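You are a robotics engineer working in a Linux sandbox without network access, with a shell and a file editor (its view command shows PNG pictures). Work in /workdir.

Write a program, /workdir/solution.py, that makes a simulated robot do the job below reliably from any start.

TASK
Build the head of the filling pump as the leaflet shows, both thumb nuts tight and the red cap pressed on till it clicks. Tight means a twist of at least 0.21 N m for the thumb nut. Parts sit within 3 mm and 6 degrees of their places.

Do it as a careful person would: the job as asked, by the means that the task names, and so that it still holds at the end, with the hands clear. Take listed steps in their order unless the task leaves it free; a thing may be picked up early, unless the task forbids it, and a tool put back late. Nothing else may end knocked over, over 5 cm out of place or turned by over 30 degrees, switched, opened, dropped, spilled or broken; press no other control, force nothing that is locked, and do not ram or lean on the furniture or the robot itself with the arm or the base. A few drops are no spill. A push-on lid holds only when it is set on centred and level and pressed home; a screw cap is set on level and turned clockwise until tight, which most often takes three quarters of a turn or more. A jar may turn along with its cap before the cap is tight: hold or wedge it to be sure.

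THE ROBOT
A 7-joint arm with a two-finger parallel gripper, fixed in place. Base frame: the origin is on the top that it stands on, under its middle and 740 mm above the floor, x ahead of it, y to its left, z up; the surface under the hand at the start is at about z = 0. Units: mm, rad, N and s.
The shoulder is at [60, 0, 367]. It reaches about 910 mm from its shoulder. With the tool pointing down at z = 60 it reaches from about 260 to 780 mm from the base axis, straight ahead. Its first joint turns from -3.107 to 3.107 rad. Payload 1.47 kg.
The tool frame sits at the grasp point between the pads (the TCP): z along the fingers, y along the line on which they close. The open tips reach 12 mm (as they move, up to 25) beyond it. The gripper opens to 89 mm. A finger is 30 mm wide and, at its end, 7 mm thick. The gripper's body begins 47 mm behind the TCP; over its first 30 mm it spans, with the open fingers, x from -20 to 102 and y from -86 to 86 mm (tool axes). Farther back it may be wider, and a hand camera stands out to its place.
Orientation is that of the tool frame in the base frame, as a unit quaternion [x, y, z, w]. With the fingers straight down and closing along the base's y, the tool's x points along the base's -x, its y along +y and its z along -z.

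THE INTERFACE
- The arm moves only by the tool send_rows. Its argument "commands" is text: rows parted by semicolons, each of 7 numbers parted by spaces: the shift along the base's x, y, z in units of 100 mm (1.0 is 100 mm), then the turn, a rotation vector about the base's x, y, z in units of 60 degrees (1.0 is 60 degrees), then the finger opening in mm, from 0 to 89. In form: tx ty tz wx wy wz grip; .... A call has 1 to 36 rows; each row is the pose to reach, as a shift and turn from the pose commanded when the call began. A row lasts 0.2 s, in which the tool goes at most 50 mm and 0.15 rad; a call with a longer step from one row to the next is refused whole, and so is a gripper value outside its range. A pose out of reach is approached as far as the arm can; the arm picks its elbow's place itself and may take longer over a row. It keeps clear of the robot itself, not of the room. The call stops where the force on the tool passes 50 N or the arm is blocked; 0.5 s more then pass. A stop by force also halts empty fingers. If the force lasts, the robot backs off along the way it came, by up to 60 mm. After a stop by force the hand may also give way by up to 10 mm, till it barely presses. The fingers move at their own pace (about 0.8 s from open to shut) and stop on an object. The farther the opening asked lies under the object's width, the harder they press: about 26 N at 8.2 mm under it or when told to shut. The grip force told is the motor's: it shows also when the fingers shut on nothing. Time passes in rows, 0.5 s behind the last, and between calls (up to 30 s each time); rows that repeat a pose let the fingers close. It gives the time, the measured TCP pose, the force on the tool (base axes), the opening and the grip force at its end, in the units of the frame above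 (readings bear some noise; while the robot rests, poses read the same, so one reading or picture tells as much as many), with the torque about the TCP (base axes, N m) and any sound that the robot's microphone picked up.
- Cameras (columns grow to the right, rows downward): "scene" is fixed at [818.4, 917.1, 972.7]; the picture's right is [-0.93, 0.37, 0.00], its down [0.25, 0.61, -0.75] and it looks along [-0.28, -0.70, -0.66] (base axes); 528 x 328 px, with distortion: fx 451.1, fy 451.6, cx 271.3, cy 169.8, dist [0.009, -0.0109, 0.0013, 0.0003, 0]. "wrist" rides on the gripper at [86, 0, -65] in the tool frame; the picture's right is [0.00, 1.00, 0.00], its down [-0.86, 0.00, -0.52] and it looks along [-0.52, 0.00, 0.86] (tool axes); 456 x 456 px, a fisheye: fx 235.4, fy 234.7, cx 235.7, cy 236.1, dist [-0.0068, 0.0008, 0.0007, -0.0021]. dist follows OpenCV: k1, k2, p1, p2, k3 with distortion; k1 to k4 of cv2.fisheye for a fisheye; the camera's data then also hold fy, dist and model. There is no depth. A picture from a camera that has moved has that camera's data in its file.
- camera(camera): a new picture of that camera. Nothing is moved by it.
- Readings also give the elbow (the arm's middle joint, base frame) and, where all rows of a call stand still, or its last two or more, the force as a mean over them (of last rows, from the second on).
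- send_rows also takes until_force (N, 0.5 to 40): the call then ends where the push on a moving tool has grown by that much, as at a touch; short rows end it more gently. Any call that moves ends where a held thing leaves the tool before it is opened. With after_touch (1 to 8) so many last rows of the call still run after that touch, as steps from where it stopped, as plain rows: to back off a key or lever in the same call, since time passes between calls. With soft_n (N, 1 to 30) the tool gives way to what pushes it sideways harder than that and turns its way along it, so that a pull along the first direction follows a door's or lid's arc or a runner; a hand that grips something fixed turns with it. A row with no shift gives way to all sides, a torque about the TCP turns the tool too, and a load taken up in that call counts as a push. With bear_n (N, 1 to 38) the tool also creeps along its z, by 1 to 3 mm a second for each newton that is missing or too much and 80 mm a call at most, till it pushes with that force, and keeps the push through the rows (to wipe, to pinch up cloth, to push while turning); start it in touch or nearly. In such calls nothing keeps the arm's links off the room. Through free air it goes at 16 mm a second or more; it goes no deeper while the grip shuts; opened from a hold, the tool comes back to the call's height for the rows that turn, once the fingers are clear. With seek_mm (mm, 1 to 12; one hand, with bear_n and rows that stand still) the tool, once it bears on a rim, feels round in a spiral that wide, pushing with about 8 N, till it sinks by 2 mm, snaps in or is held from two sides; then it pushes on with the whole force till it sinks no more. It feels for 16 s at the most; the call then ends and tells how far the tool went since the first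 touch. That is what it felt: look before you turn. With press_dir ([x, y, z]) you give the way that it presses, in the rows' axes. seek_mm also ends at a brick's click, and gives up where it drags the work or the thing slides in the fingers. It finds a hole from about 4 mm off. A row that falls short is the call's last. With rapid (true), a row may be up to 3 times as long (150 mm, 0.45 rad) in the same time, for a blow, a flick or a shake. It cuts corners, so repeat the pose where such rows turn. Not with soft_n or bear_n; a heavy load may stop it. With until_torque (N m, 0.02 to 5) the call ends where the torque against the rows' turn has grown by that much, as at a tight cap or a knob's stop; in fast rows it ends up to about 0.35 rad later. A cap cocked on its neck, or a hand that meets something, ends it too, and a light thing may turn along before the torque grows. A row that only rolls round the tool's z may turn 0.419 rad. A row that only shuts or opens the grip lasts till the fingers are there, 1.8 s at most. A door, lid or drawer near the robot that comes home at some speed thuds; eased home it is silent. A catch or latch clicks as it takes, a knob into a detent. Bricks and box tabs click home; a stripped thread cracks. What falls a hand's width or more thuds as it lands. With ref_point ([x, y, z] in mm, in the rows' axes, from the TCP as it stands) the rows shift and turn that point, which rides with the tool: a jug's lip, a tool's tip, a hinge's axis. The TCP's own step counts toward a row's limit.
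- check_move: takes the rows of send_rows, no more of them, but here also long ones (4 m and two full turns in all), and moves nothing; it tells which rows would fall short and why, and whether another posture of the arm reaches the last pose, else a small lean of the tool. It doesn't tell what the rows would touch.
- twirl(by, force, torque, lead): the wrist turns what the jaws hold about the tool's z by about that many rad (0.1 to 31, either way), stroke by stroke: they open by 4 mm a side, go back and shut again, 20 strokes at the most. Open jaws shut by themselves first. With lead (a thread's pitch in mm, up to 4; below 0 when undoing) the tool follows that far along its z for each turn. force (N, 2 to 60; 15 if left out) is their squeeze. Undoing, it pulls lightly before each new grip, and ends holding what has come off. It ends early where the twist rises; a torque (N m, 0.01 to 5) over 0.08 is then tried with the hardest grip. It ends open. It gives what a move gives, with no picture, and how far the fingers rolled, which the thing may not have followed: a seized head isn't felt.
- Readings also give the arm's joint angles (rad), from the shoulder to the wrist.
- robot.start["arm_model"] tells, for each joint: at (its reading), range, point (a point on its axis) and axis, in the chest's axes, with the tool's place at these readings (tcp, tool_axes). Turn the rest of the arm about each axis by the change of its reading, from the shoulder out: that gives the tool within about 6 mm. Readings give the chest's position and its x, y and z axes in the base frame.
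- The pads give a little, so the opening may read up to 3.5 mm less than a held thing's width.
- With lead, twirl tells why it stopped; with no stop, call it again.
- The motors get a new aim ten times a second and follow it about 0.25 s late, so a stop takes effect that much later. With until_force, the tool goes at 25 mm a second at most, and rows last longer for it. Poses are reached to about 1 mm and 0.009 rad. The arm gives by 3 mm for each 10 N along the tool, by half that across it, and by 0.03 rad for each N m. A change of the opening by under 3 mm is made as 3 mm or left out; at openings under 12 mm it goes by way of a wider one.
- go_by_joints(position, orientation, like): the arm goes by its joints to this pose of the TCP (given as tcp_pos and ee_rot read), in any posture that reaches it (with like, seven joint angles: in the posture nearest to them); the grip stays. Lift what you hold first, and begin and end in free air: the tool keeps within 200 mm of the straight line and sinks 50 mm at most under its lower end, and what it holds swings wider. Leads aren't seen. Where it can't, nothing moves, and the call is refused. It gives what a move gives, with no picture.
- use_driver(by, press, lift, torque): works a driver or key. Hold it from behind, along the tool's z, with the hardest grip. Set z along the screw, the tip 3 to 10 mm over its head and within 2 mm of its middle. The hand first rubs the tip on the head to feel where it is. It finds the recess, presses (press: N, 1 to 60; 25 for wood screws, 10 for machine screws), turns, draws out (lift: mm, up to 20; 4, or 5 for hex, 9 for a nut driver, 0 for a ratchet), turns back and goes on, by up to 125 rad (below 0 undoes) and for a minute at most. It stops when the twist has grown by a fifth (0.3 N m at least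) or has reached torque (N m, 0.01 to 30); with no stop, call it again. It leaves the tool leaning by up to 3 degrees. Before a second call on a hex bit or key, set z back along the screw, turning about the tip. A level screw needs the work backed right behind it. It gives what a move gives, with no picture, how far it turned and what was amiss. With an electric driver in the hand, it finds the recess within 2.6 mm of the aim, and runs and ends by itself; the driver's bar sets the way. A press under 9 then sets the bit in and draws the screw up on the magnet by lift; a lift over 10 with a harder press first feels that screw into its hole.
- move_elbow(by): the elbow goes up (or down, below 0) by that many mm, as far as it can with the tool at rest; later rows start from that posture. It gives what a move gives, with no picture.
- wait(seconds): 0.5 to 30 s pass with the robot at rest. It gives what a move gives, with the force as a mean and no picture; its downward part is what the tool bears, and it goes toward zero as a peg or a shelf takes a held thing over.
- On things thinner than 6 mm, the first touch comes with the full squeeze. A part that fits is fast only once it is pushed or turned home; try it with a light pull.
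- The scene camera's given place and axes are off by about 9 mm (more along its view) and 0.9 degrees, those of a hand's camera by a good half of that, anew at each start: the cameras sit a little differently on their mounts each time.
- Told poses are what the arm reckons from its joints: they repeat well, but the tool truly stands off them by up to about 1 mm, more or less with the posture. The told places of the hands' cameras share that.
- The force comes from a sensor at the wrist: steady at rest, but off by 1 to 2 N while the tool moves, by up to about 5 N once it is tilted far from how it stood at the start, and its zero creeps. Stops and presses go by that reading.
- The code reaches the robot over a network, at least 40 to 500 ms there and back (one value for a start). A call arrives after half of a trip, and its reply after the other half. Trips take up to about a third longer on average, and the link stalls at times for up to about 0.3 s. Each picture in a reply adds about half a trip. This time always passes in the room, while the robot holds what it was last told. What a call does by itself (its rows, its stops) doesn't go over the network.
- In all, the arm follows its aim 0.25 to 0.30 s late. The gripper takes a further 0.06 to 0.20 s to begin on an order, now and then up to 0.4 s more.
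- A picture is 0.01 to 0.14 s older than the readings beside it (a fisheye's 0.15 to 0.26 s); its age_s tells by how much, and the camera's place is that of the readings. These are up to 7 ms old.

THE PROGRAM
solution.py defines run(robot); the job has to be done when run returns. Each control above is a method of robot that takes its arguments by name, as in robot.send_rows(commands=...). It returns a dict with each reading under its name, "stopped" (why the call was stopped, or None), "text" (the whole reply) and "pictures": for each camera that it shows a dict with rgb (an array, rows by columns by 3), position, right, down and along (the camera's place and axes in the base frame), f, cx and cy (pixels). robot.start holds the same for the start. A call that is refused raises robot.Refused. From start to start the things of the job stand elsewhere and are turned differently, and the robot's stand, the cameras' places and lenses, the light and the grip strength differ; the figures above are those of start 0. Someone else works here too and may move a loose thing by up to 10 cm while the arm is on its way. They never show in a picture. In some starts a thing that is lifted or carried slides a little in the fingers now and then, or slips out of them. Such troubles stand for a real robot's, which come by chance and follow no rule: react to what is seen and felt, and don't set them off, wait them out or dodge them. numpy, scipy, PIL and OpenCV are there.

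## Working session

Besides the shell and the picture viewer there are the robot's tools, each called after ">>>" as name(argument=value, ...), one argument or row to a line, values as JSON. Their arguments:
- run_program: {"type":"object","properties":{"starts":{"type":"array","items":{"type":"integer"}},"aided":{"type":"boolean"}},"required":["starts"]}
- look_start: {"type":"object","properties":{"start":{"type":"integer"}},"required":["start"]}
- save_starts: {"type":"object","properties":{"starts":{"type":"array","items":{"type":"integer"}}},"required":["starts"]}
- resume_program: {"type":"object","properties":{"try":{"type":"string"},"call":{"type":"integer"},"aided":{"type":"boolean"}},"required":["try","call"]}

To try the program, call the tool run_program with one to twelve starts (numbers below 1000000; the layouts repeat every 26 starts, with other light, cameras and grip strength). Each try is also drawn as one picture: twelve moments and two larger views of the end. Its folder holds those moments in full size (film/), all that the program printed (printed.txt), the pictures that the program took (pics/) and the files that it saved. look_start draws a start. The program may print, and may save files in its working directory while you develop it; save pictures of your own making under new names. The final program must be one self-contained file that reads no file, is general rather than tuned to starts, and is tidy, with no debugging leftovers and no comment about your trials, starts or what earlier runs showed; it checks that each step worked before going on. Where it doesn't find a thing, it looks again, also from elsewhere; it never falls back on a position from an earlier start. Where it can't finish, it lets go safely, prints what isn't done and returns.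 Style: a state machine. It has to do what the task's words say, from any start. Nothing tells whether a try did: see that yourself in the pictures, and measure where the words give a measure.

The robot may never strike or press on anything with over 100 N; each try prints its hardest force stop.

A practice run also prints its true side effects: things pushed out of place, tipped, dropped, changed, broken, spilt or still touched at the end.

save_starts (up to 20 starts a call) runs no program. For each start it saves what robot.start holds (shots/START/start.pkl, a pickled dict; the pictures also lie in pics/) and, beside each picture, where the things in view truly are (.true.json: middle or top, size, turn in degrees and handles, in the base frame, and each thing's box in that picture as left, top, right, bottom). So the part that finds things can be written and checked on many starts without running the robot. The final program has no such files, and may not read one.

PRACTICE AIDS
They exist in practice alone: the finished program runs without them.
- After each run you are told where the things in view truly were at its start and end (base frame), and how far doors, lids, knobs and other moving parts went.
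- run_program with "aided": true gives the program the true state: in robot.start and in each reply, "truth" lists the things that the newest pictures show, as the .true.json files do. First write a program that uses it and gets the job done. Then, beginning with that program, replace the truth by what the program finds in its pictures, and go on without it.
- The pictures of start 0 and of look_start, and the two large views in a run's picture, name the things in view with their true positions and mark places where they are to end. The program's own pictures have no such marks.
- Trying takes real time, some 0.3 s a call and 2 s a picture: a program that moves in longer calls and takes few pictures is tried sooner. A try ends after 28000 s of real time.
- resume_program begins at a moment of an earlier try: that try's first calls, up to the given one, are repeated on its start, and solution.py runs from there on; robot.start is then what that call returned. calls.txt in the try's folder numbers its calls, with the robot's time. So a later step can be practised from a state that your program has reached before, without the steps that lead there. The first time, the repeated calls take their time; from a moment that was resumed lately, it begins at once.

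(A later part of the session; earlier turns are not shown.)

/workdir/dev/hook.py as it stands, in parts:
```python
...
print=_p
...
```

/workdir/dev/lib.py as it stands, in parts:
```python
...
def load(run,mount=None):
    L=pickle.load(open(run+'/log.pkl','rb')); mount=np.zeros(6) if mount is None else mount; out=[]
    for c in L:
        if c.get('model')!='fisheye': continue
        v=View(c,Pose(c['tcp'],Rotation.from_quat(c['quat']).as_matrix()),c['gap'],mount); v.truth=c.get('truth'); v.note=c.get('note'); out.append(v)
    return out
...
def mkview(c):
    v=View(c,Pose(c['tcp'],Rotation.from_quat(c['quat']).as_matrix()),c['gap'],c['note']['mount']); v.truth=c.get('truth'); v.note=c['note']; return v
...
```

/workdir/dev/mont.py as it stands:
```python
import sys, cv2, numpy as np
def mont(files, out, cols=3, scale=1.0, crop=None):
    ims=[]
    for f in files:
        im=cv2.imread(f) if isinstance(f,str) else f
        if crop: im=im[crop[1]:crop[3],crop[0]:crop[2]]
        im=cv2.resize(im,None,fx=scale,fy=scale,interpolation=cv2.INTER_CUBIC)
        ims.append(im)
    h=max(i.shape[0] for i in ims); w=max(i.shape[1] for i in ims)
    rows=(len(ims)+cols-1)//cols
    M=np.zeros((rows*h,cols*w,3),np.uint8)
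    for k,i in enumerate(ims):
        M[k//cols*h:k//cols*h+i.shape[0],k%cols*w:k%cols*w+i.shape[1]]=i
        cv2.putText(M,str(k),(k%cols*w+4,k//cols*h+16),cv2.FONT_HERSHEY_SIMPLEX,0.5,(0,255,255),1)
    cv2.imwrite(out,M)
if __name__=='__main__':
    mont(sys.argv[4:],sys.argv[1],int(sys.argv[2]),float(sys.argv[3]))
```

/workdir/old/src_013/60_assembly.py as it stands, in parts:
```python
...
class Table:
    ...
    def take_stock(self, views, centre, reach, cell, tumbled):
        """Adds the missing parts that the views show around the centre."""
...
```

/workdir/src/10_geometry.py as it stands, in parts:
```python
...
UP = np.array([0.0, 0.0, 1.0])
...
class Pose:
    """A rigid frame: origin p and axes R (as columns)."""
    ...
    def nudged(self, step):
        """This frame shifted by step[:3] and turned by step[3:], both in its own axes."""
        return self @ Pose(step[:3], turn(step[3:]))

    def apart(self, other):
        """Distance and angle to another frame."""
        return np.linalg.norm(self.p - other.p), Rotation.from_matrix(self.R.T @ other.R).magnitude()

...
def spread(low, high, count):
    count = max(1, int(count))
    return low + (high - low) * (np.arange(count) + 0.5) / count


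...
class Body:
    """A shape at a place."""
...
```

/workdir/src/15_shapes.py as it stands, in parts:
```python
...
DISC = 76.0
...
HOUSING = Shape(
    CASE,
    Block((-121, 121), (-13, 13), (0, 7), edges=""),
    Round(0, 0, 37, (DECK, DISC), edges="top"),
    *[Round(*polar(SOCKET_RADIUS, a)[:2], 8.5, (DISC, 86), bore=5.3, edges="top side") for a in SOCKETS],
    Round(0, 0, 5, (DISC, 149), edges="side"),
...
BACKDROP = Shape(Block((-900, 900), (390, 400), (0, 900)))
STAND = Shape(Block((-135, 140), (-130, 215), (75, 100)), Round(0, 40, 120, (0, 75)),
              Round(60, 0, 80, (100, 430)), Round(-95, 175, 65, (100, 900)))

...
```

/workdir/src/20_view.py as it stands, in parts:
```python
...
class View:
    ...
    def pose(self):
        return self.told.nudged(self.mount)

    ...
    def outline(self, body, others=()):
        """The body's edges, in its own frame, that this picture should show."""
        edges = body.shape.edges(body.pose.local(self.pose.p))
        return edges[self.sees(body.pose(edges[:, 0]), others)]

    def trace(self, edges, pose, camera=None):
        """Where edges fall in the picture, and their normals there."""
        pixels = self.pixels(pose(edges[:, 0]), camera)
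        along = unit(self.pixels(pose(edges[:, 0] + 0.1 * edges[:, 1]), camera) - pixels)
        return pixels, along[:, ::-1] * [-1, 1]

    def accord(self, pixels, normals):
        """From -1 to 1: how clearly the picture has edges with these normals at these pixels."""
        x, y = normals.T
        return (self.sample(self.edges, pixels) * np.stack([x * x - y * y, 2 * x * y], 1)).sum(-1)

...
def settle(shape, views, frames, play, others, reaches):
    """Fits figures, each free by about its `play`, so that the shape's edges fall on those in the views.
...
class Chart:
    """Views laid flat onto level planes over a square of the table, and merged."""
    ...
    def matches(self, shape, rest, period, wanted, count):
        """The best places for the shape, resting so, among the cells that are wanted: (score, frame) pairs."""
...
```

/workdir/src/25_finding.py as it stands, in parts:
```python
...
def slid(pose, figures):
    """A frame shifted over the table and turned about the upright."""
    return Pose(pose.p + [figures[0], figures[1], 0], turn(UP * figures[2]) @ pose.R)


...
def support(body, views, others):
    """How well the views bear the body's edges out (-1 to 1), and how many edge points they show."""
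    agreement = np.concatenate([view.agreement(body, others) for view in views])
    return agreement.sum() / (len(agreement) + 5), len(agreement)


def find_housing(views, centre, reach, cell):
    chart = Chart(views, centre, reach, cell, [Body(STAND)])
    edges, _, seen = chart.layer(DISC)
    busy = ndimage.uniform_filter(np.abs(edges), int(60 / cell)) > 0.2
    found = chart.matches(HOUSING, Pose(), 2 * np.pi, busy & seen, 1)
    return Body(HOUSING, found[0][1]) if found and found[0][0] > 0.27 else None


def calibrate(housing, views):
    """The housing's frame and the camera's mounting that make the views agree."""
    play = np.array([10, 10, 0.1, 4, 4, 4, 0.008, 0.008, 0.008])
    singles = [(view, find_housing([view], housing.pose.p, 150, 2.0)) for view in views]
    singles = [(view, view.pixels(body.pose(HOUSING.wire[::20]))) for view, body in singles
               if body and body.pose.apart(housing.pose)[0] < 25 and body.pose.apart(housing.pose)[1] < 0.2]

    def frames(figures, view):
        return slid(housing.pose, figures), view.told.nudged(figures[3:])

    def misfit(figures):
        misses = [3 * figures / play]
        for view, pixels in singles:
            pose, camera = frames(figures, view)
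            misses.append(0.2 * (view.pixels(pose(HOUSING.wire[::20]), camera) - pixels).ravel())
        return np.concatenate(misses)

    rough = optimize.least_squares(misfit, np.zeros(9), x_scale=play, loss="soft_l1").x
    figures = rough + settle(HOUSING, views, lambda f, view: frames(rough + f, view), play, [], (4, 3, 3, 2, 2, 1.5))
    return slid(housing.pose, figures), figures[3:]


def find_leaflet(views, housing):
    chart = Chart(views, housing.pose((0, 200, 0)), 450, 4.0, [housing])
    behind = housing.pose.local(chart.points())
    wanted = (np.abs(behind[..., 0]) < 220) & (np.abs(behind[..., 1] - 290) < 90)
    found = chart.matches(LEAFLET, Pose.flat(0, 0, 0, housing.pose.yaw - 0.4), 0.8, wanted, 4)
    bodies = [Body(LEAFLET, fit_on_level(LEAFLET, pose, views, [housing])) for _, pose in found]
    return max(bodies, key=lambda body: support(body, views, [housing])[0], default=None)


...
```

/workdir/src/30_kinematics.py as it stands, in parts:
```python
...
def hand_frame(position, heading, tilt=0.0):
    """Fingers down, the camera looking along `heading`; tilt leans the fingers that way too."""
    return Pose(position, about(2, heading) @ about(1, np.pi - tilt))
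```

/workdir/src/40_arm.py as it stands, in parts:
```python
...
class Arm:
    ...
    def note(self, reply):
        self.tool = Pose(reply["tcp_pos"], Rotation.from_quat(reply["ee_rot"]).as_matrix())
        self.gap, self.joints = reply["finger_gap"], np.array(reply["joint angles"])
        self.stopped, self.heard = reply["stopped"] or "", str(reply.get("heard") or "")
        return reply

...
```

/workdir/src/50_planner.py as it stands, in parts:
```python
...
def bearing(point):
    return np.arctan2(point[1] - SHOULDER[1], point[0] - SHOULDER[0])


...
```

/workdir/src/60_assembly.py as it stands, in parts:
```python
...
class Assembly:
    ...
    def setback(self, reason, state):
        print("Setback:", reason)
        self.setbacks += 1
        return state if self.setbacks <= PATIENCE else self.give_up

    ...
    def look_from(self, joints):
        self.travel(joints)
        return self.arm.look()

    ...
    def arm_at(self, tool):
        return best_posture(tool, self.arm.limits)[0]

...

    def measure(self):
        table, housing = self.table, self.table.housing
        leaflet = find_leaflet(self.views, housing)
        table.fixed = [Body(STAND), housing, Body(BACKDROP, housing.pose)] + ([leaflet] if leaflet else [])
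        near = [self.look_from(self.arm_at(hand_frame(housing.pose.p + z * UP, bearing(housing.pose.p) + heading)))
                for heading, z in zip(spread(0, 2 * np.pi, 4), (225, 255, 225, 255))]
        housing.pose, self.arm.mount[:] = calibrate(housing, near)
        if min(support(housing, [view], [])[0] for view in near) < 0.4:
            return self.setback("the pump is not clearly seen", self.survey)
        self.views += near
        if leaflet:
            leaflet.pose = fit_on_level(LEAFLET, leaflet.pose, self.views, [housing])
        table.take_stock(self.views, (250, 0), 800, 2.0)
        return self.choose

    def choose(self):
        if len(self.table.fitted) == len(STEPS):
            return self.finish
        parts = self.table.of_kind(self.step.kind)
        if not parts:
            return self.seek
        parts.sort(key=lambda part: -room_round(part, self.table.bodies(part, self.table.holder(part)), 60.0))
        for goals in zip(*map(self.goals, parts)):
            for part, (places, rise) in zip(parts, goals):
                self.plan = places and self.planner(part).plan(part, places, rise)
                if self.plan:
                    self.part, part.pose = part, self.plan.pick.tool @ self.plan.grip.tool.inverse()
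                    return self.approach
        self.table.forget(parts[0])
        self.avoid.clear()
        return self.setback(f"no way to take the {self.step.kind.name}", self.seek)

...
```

View /workdir/v/a.png

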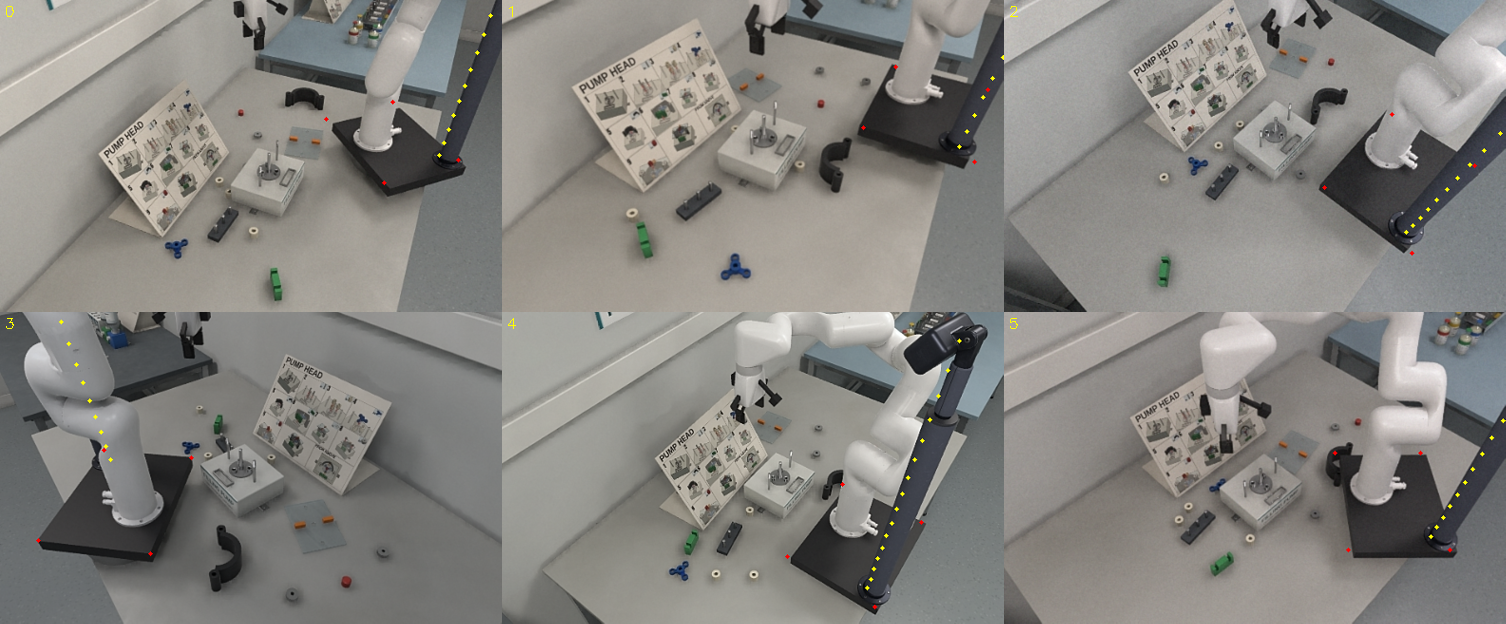

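```bash
cd /workdir; sed -i 's/Round(60, 0, 80, (100, 430))/Round(60, 0, 88, (100, 430))/' src/15_shapes.py; cat > dev/t31.py <<'E'
exec(open('dev/lib.py').read())
for run in sys.argv[1:]:
    L=[c for c in pickle.load(open(run+'/log.pkl','rb')) if c.get('model')=='fisheye']
    idx=[i for i,c in enumerate(L) if c['note']['state']=='measure']
    for k in range(0,len(idx),4):
        mount=np.zeros(6); near=[mkview(L[i]) for i in idx[k:k+4]]
        for v in near: v.mount=mount
        H=Body(HOUSING,Pose(*near[0].note['housing']))
        line='%s prior %s %.0f |'%(run[-7:],H.pose.p[:2].round(),np.degrees(H.pose.yaw))
        for v in near:
            chart=Chart([v],H.pose.p,150,2.0,[Body(STAND)]); edges,_,seen=chart.layer(DISC)
            busy=ndimage.uniform_filter(np.abs(edges),30)>0.2
            f=chart.matches(HOUSING,Pose(),2*np.pi,busy&seen,1)
            line+=' %.2f %s %.0f;'%(f[0][0],f[0][1].p[:2].round(),np.degrees(f[0][1].yaw)) if f else ' none;'
        H.pose,mount[:]=calibrate(H,near)
        print(line,'->',H.pose.p[:2].round(1),'%.1f'%np.degrees(H.pose.yaw),mount[:3].round(1),(mount[3:]*1e3).round(),np.array([support(H,[v],[])[0] for v in near]),flush=True)
E
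OMP_NUM_THREADS=1 timeout 560 python dev/t31.py runs/015_start*
```

```text
start38 prior [290. 222.] -47 | 0.40 [295. 211.] -46; 0.42 [291. 221.] -46; 0.37 [281. 227.] -42; 0.41 [283. 215.] -45; -> [285.7 214.8] -45.2 [ 3.2  1.6 -7.9] [-8.  4.  3.] [0.67 0.7  0.73 0.66]
start39 prior [314. -98.] 90 | 0.43 [ 303. -107.] -87; 0.47 [ 315. -103.] -88; 0.41 [309. -95.] -91; 0.46 [303. -95.] -89; -> [313.5 -99.2] 89.9 [-1.1 -0.3 -0.9] [-10.   7.   5.] [0.09 0.34 0.25 0.06]
start39 prior [310. -98.] 90 | 0.42 [ 303. -107.] -88; 0.48 [ 317. -109.] -89; 0.40 [309. -95.] -91; 0.45 [303. -95.] -89; -> [310.3 -98.7] 90.0 [ 2.5 -1.4 -0.9] [-12.  -7.  -5.] [0.1  0.32 0.3  0.12]
start39 prior [310. -98.] 90 | 0.40 [ 303. -107.] -87; 0.48 [ 317. -109.] -89; 0.40 [309. -95.] -91; 0.45 [303. -95.] -89; -> [310.2 -98.7] 90.0 [ 2.5 -1.8  0. ] [-12.  -7.  -5.] [0.09 0.31 0.3  0.11]
start39 prior [314. -98.] -90 | 0.42 [ 303. -107.] -87; 0.45 [ 317. -109.] -89; 0.41 [309. -95.] -91; 0.45 [ 303. -101.] -91; -> [ 305.6 -101.2] -89.9 [ 6.2  3.  -7.9] [-13.   1.  -1.] [0.72 0.73 0.74 0.76]
start42 prior [354. 150.] -90 | 0.53 [357. 149.] -91; 0.57 [355. 149.] -91; 0.57 [355. 147.] -91; 0.54 [355. 147.] -91; -> [355.6 149.3] -90.3 [-1.3 -2.9  7. ] [-0.  7.  4.] [0.71 0.72 0.76 0.71]
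start43 prior [358. -50.] -90 | 0.57 [357. -49.] -89; 0.54 [355. -49.] -91; 0.48 [355. -51.] -91; 0.53 [357. -51.] -89; -> [355.2 -50. ] -90.3 [-0.8 -0.6 -4.1] [3. 2. 1.] [0.7  0.68 0.73 0.65]
start44 prior [286. 218.] -44 | 0.54 [291. 215.] -45; 0.59 [287. 219.] -45; 0.52 [283. 215.] -45; 0.59 [287. 211.] -45; -> [286.9 215.1] -45.1 [ 1.  -2.6 -4. ] [-7.  9.  5.] [0.67 0.71 0.77 0.68]
start45 prior [438.  70.] -44 | 0.47 [421.  69.] -45; 0.47 [435.  67.] -46; 0.42 [439.  83.] -45; 0.43 [425.  89.] -44; -> [429.1  74.9] -45.3 [-3.9  6.8 -2.7] [-6. -3. -2.] [0.73 0.72 0.72 0.77]
start47 prior [394. -38.] -136 | 0.46 [389. -39.] -131; 0.43 [391. -43.] -135; 0.41 [399. -39.] -135; 0.46 [391. -37.] -134; -> [391.3 -38.8] -135.0 [-3.2  1.8 -6.6] [-5.  4.  3.] [0.75 0.65 0.73 0.69]
start48 prior [502.   2.] -136 | 0.33 [501.  -7.] -142; 0.36 [505.  -9.] -136; 0.31 [507.   1.] -132; 0.35 [497. -11.] -135; -> [500.5  -4.3] -134.6 [  0.5   5.1 -13.5] [1. 8. 5.] [0.48 0.3  0.36 0.57]
start48 prior [498.  -2.] -136 | 0.33 [503.  -7.] -131; 0.35 [505.  -9.] -136; 0.30 [497.  -9.] -135; 0.34 [495. -13.] -135; -> [498.7  -6.5] -134.3 [ 2.8  1.5 -9.1] [-1.  2.  1.] [0.36 0.39 0.34 0.31]
start49 prior [362. 142.] -44 | 0.69 [353. 141.] -44; 0.65 [363. 141.] -44; 0.68 [363. 149.] -44; 0.62 [355. 149.] -44; -> [357.5 145. ] -44.3 [-5.   2.6  5.2] [-3.  6.  6.] [0.69 0.68 0.72 0.69]
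start51 prior [498.  -2.] -136 | 0.68 [499.  -3.] -135; 0.59 [497.  -1.] -134; 0.61 [497.  -5.] -134; 0.64 [499.  -5.] -134; -> [498.   -3.4] -135.1 [-0.3 -3.1  3.8] [1. 3. 2.] [0.76 0.67 0.7  0.69]
```

```bash
cd /workdir; python - <<'E'
s=open('src/25_finding.py').read()
i=s.index('def calibrate'); j=s.index('def find_leaflet')
s=s[:i]+'''def calibrate(spot, views):
    """The housing's frame and the camera's mounting that make these near views of it agree, and their least support."""
    play = np.array([10, 10, 0.1, 4, 4, 4, 0.008, 0.008, 0.008])
    marks = HOUSING.wire[::20]
    singles = [(view, body.pose) for view in views if (body := find_housing([view], spot, 150, 2.0))]
    groups = [[(view, other) for view, other in singles if np.all(np.less(pose.apart(other), (35, 0.25)))]
              for _, pose in singles]
    if not groups:
        return 0.0, None, None
    group, fits = max(groups, key=len), []
    targets = [(view, view.pixels(pose(marks), view.told)) for view, pose in group]

    def frames(figures, view):
        return slid(group[0][1], figures), view.told.nudged(figures[3:])

    def misfit(figures, depth):
        misses = [3 * figures / play, [100 * (figures[5] - depth)]]
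        for view, pixels in targets:
            pose, camera = frames(figures, view)
            misses.append(0.2 * (view.pixels(pose(marks), camera) - pixels).ravel())
        return np.concatenate(misses)

    for depth in (0, -7, 7, -14, 14):
        figures = optimize.least_squares(misfit, depth * np.eye(9)[5], x_scale=play, loss="soft_l1", args=[depth]).x
        for reaches in ((5, 4, 3, 3), (3, 2, 2, 1.5)):
            figures = figures + settle(HOUSING, views, lambda f, view: frames(figures + f, view), play, [], reaches)
        pose, supports = slid(group[0][1], figures), []
        for view in views:
            edges = view.outline(Body(HOUSING, pose))
            supports.append(view.accord(*view.trace(edges, *frames(figures, view))).mean())
        fits.append((min(supports), pose, figures[3:]))
    return max(fits, key=lambda fit: fit[0])


'''+s[j:]
open('src/25_finding.py','w').write(s)
s=open('src/60_assembly.py').read()
i=s.index('    def measure'); j=s.index('    def choose')
s=s[:i]+'''    def measure(self):
        table, housing = self.table, self.table.housing
        table.fixed = [Body(STAND), housing]
        near = [self.look_from(self.arm_at(hand_frame(housing.pose.p + z * UP, bearing(housing.pose.p) + heading)))
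                for heading, z in zip(spread(0, 2 * np.pi, 4), (225, 255, 225, 255))]
        clarity, pose, mount = calibrate(housing.pose.p, near)
        if clarity < 0.45:
            return self.setback("the pump is not clearly seen", self.survey)
        housing.pose, self.arm.mount[:] = pose, mount
        self.views += near
        table.fixed += filter(None, [Body(BACKDROP, pose), find_leaflet(self.views, housing)])
        table.take_stock(self.views, (250, 0), 800, 2.0)
        return self.choose

'''+s[j:]
open('src/60_assembly.py','w').write(s)
E
cat > dev/t31.py <<'E'
exec(open('dev/lib.py').read())
_max=max
def max(*a,**k):
    if k and len(a[0])==5 and len(a[0][0])==3: print('    ',[(round(float(f[0]),2),f[2][2].round(1).item()) for f in a[0]])
    return _max(*a,**k)
for run in sys.argv[1:]:
    L=[c for c in pickle.load(open(run+'/log.pkl','rb')) if c.get('model')=='fisheye']
    idx=[i for i,c in enumerate(L) if c['note']['state']=='measure']
    for k in range(0,min(8,len(idx)),4):
        mount=np.zeros(6); near=[mkview(L[i]) for i in idx[k:k+4]]; t0=time.time()
        for v in near: v.mount=mount
        H=Body(HOUSING,Pose(*near[0].note['housing']))
        c,H.pose,mount[:]=calibrate(H.pose.p,near)
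        print(run[-7:],'%.2f'%c,'->',H.pose.p[:2].round(1),'%.1f'%np.degrees(H.pose.yaw),mount[:3].round(1),(mount[3:]*1e3).round(),np.array([support(H,[v],[])[0] for v in near]),'%.0fs'%(time.time()-t0),flush=True)
E
OMP_NUM_THREADS=1 timeout 560 python dev/t31.py runs/015_start*
```

```text
     [(0.67, -8.0), (0.67, -8.0), (0.67, -8.0), (0.67, -8.0), (0.21, 8.6)]
start38 0.67 -> [285.7 214.8] -45.2 [ 3.1  1.5 -8. ] [-9.  5.  3.] [0.67 0.7  0.73 0.66] 7s
     [(0.72, -7.8), (0.72, -7.8), (0.72, -7.8), (0.72, -7.8), (0.72, -7.8)]
start39 0.72 -> [ 305.5 -101.1] -89.9 [ 6.2  3.3 -7.8] [-12.   0.  -1.] [0.72 0.74 0.74 0.76] 7s
     [(0.7, -7.7), (0.7, -7.7), (0.7, -7.7), (0.7, -7.7), (0.7, -7.6)]
start39 0.70 -> [ 305.7 -101.1] -89.9 [ 6.4  3.3 -7.7] [-12.  -0.  -2.] [0.7  0.73 0.75 0.74] 5s
     [(0.72, 7.0), (0.72, 7.0), (0.72, 7.0), (0.72, 7.1), (0.72, 7.0)]
start42 0.72 -> [355.6 149.3] -90.2 [-1.4 -2.9  7. ] [-0.  7.  4.] [0.71 0.72 0.76 0.71] 4s
     [(0.65, -4.2), (0.65, -4.2), (0.65, -4.2), (0.65, -4.2), (0.65, -4.1)]
start43 0.65 -> [355.2 -50. ] -90.3 [-0.9 -0.5 -4.2] [3. 2. 2.] [0.7  0.68 0.73 0.65] 5s
     [(0.68, -4.0), (0.68, -4.0), (0.68, -4.0), (0.68, -4.0), (0.3, 6.7)]
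start44 0.68 -> [286.9 215.1] -45.1 [ 0.8 -2.7 -4. ] [-7. 10.  5.] [0.67 0.71 0.77 0.68] 5s
     [(0.73, -2.7), (0.73, -2.7), (0.73, -2.7), (0.73, -2.7), (0.73, -2.7)]
start45 0.73 -> [429.1  75. ] -45.3 [-3.8  6.6 -2.7] [-7. -3. -1.] [0.73 0.72 0.72 0.77] 5s
     [(0.66, -6.6), (0.66, -6.6), (0.66, -6.6), (0.66, -6.6), (0.66, -6.6)]
start47 0.66 -> [391.3 -38.8] -135.0 [-3.2  1.7 -6.6] [-6.  3.  4.] [0.75 0.65 0.73 0.69] 5s
     [(0.64, -17.6), (0.64, -17.6), (0.59, -17.2), (0.64, -17.6), (0.25, -1.6)]
start48 0.64 -> [499.9  -2.6] -134.7 [  3.2   3.9 -17.6] [2. 2. 1.] [0.74 0.64 0.7  0.67] 6s
     [(0.41, -12.6), (0.47, -13.9), (0.21, 0.9), (0.63, -18.3), (0.19, 4.4)]
start48 0.63 -> [499.2  -2.3] -134.4 [  2.4   2.  -18.3] [-6.  5.  0.] [0.75 0.62 0.71 0.68] 6s
     [(0.69, 5.2), (0.69, 5.2), (0.69, 5.2), (0.69, 5.2), (0.69, 5.2)]
start49 0.69 -> [357.5 145. ] -44.3 [-5.1  2.5  5.2] [-3.  6.  6.] [0.69 0.68 0.72 0.7 ] 4s
     [(0.68, 3.8), (0.68, 3.8), (0.68, 3.8), (0.68, 3.8), (0.68, 3.8)]
start51 0.68 -> [498.   -3.4] -135.2 [-0.2 -3.1  3.8] [1. 2. 3.] [0.76 0.67 0.7  0.69] 4s
```

```bash
cd /workdir && ls -la . src dev runs | head -120 && wc -l src/*.py
```

```text
.:
total 136
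drwxr-xr-x 11 agent agent  4096 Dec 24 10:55 .
drwxr-xr-x 22 root  root   4096 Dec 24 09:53 ..
drwxr-xr-x  2 agent agent  4096 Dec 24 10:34 __pycache__
drwxr-xr-x  2 agent agent  4096 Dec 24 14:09 dev
drwxr-xr-x  4 agent agent  4096 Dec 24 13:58 old
drwxr-xr-x  2 agent agent  4096 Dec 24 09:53 pics
drwxr-xr-x 49 agent agent  4096 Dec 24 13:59 runs
drwxr-xr-x 28 agent agent  4096 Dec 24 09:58 shots
-rw-r--r--  1 agent agent 83494 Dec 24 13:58 solution.py
drwxr-xr-x  2 agent agent  4096 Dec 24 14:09 src
drwxr-xr-x  3 agent agent  4096 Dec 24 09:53 start0
drwxr-xr-x  2 agent agent  4096 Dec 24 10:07 v

dev:
total 383216
drwxr-xr-x  2 agent agent      4096 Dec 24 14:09 .
drwxr-xr-x 11 agent agent      4096 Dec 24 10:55 ..
-rw-r--r--  1 agent agent      1649 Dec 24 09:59 base.py
-rw-r--r--  1 agent agent       469 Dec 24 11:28 build.py
-rw-r--r--  1 agent agent      1541 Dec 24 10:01 cam.py
-rw-r--r--  1 agent agent      2995 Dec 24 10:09 dims.py
-rw-r--r--  1 agent agent       596 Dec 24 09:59 e1.py
-rw-r--r--  1 agent agent      1253 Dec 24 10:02 e2.py
-rw-r--r--  1 agent agent      2163 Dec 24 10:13 e3.py
-rw-r--r--  1 agent agent      1553 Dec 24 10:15 e4.py
-rw-r--r--  1 agent agent       613 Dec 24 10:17 e5.py
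-rw-r--r--  1 agent agent      1999 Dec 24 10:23 e5h.py
-rw-r--r--  1 agent agent      1564 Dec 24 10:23 e6.py
-rw-r--r--  1 agent agent       633 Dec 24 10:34 e6h.py
-rw-r--r--  1 agent agent      1051 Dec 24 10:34 e7.py
-rw-r--r--  1 agent agent       950 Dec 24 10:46 e8.py
-rw-r--r--  1 agent agent      2881 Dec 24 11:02 h.pkl
-rw-r--r--  1 agent agent      5759 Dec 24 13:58 hook.py
-rw-r--r--  1 agent agent       814 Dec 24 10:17 ik.py
-rw-r--r--  1 agent agent       882 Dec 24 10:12 kin.py
-rw-r--r--  1 agent agent     39985 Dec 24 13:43 layouts.pkl
-rw-r--r--  1 agent agent      4330 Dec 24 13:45 lib.py
-rw-r--r--  1 agent agent       788 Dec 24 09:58 mont.py
-rw-r--r--  1 agent agent 391967779 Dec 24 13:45 pics013.pkl
-rw-r--r--  1 agent agent      1925 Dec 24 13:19 probe1.py
-rw-r--r--  1 agent agent      1248 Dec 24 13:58 probe2.py
-rw-r--r--  1 agent agent    146377 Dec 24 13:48 r23.pkl
-rwxr-xr-x  1 agent agent       289 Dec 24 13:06 sb.sh
-rw-r--r--  1 agent agent       302 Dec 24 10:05 show.py
-rw-r--r--  1 agent agent       459 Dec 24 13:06 slides.py
-rw-r--r--  1 agent agent       915 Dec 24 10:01 t1.py
-rw-r--r--  1 agent agent      1119 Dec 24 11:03 t10.py
-rw-r--r--  1 agent agent       947 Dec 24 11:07 t11.py
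-rw-r--r--  1 agent agent      1501 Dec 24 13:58 t12.py
-rw-r--r--  1 agent agent       849 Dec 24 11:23 t13.py
-rw-r--r--  1 agent agent      1652 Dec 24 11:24 t14.py
-rw-r--r--  1 agent agent       338 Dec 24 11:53 t15.py
-rw-r--r--  1 agent agent       353 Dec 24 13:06 t16.py
-rw-r--r--  1 agent agent       909 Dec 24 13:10 t17.py
-rw-r--r--  1 agent agent       722 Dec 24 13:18 t18.py
-rw-r--r--  1 agent agent       639 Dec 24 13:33 t19.py
-rw-r--r--  1 agent agent       266 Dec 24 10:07 t2.py
-rw-r--r--  1 agent agent       639 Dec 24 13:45 t20.py
-rw-r--r--  1 agent agent      1086 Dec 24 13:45 t21.py
-rw-r--r--  1 agent agent      2066 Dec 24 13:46 t22.py
-rw-r--r--  1 agent agent      1159 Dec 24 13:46 t23.py
-rw-r--r--  1 agent agent       559 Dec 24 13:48 t24.py
-rw-r--r--  1 agent agent       707 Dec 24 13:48 t25.py
-rw-r--r--  1 agent agent      1215 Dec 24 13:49 t26.py
-rw-r--r--  1 agent agent      1284 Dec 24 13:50 t27.py
-rw-r--r--  1 agent agent       988 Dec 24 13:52 t28.py
-rw-r--r--  1 agent agent       498 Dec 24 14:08 t29.py
-rw-r--r--  1 agent agent      1801 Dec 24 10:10 t3.py
-rw-r--r--  1 agent agent       711 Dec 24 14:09 t30.py
-rw-r--r--  1 agent agent       870 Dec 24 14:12 t31.py
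-rw-r--r--  1 agent agent      2506 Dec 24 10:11 t4.py
-rw-r--r--  1 agent agent      1702 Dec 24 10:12 t5.py
-rw-r--r--  1 agent agent       694 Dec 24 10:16 t6.py
-rw-r--r--  1 agent agent       793 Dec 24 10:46 t7.py
-rw-r--r--  1 agent agent       749 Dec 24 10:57 t8.py
-rw-r--r--  1 agent agent       621 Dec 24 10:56 t9.py
-rw-r--r--  1 agent agent       906 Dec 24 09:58 tab.py

runs:
total 196
drwxr-xr-x 49 agent agent 4096 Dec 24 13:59 .
drwxr-xr-x 11 agent agent 4096 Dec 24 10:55 ..
drwxr-xr-x  3 agent agent 4096 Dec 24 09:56 002_start1
drwxr-xr-x  4 agent agent 4096 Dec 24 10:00 004_start20
drwxr-xr-x  4 agent agent 4096 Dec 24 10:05 005_start20
drwxr-xr-x  4 agent agent 4096 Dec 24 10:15 006_start24
drwxr-xr-x  4 agent agent 4096 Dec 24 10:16 007_start24
drwxr-xr-x  4 agent agent 4096 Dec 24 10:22 008_start20
drwxr-xr-x  4 agent agent 4096 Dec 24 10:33 009_start20
drwxr-xr-x  4 agent agent 4096 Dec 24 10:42 010_start20
drwxr-xr-x  4 agent agent 4096 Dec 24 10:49 011_start26
drwxr-xr-x  4 agent agent 4096 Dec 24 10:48 011_start27
drwxr-xr-x  4 agent agent 4096 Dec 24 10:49 011_start28
drwxr-xr-x  4 agent agent 4096 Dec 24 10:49 011_start29
drwxr-xr-x  4 agent agent 4096 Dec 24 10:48 011_start30
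drwxr-xr-x  4 agent agent 4096 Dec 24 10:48 011_start31
drwxr-xr-x  4 agent agent 4096 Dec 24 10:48 011_start32
drwxr-xr-x  4 agent agent 4096 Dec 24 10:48 011_start33
drwxr-xr-x  4 agent agent 4096 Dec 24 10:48 011_start34
drwxr-xr-x  4 agent agent 4096 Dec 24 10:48 011_start35
drwxr-xr-x  4 agent agent 4096 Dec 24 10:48 011_start36
drwxr-xr-x  4 agent agent 4096 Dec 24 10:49 011_start37
drwxr-xr-x  4 agent agent 4096 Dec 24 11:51 012_start33
drwxr-xr-x  4 agent agent 4096 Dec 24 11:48 012_start46
drwxr-xr-x  4 agent agent 4096 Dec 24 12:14 013_start52
drwxr-xr-x  4 agent agent 4096 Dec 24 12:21 013_start53
drwxr-xr-x  4 agent agent 4096 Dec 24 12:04 013_start54
drwxr-xr-x  4 agent agent 4096 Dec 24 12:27 013_start55
drwxr-xr-x  4 agent agent 4096 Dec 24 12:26 013_start56
drwxr-xr-x  4 agent agent 4096 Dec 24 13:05 013_start57
drwxr-xr-x  4 agent agent 4096 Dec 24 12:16 013_start58
drwxr-xr-x  4 agent agent 4096 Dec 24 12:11 013_start60
drwxr-xr-x  4 agent agent 4096 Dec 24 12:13 013_start66
drwxr-xr-x  4 agent agent 4096 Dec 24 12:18 013_start67
drwxr-xr-x  4 agent agent 4096 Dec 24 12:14 013_start72
drwxr-xr-x  4 agent agent 4096 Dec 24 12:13 013_start76
drwxr-xr-x  4 agent agent 4096 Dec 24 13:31 014_start53
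   10 src/00_head.py
  223 src/10_geometry.py
   66 src/15_shapes.py
  103 src/17_parts.py
  173 src/20_view.py
  110 src/25_finding.py
   66 src/30_kinematics.py
   85 src/40_arm.py
  191 src/50_planner.py
  110 src/55_table.py
  424 src/60_assembly.py
 1561 total
```

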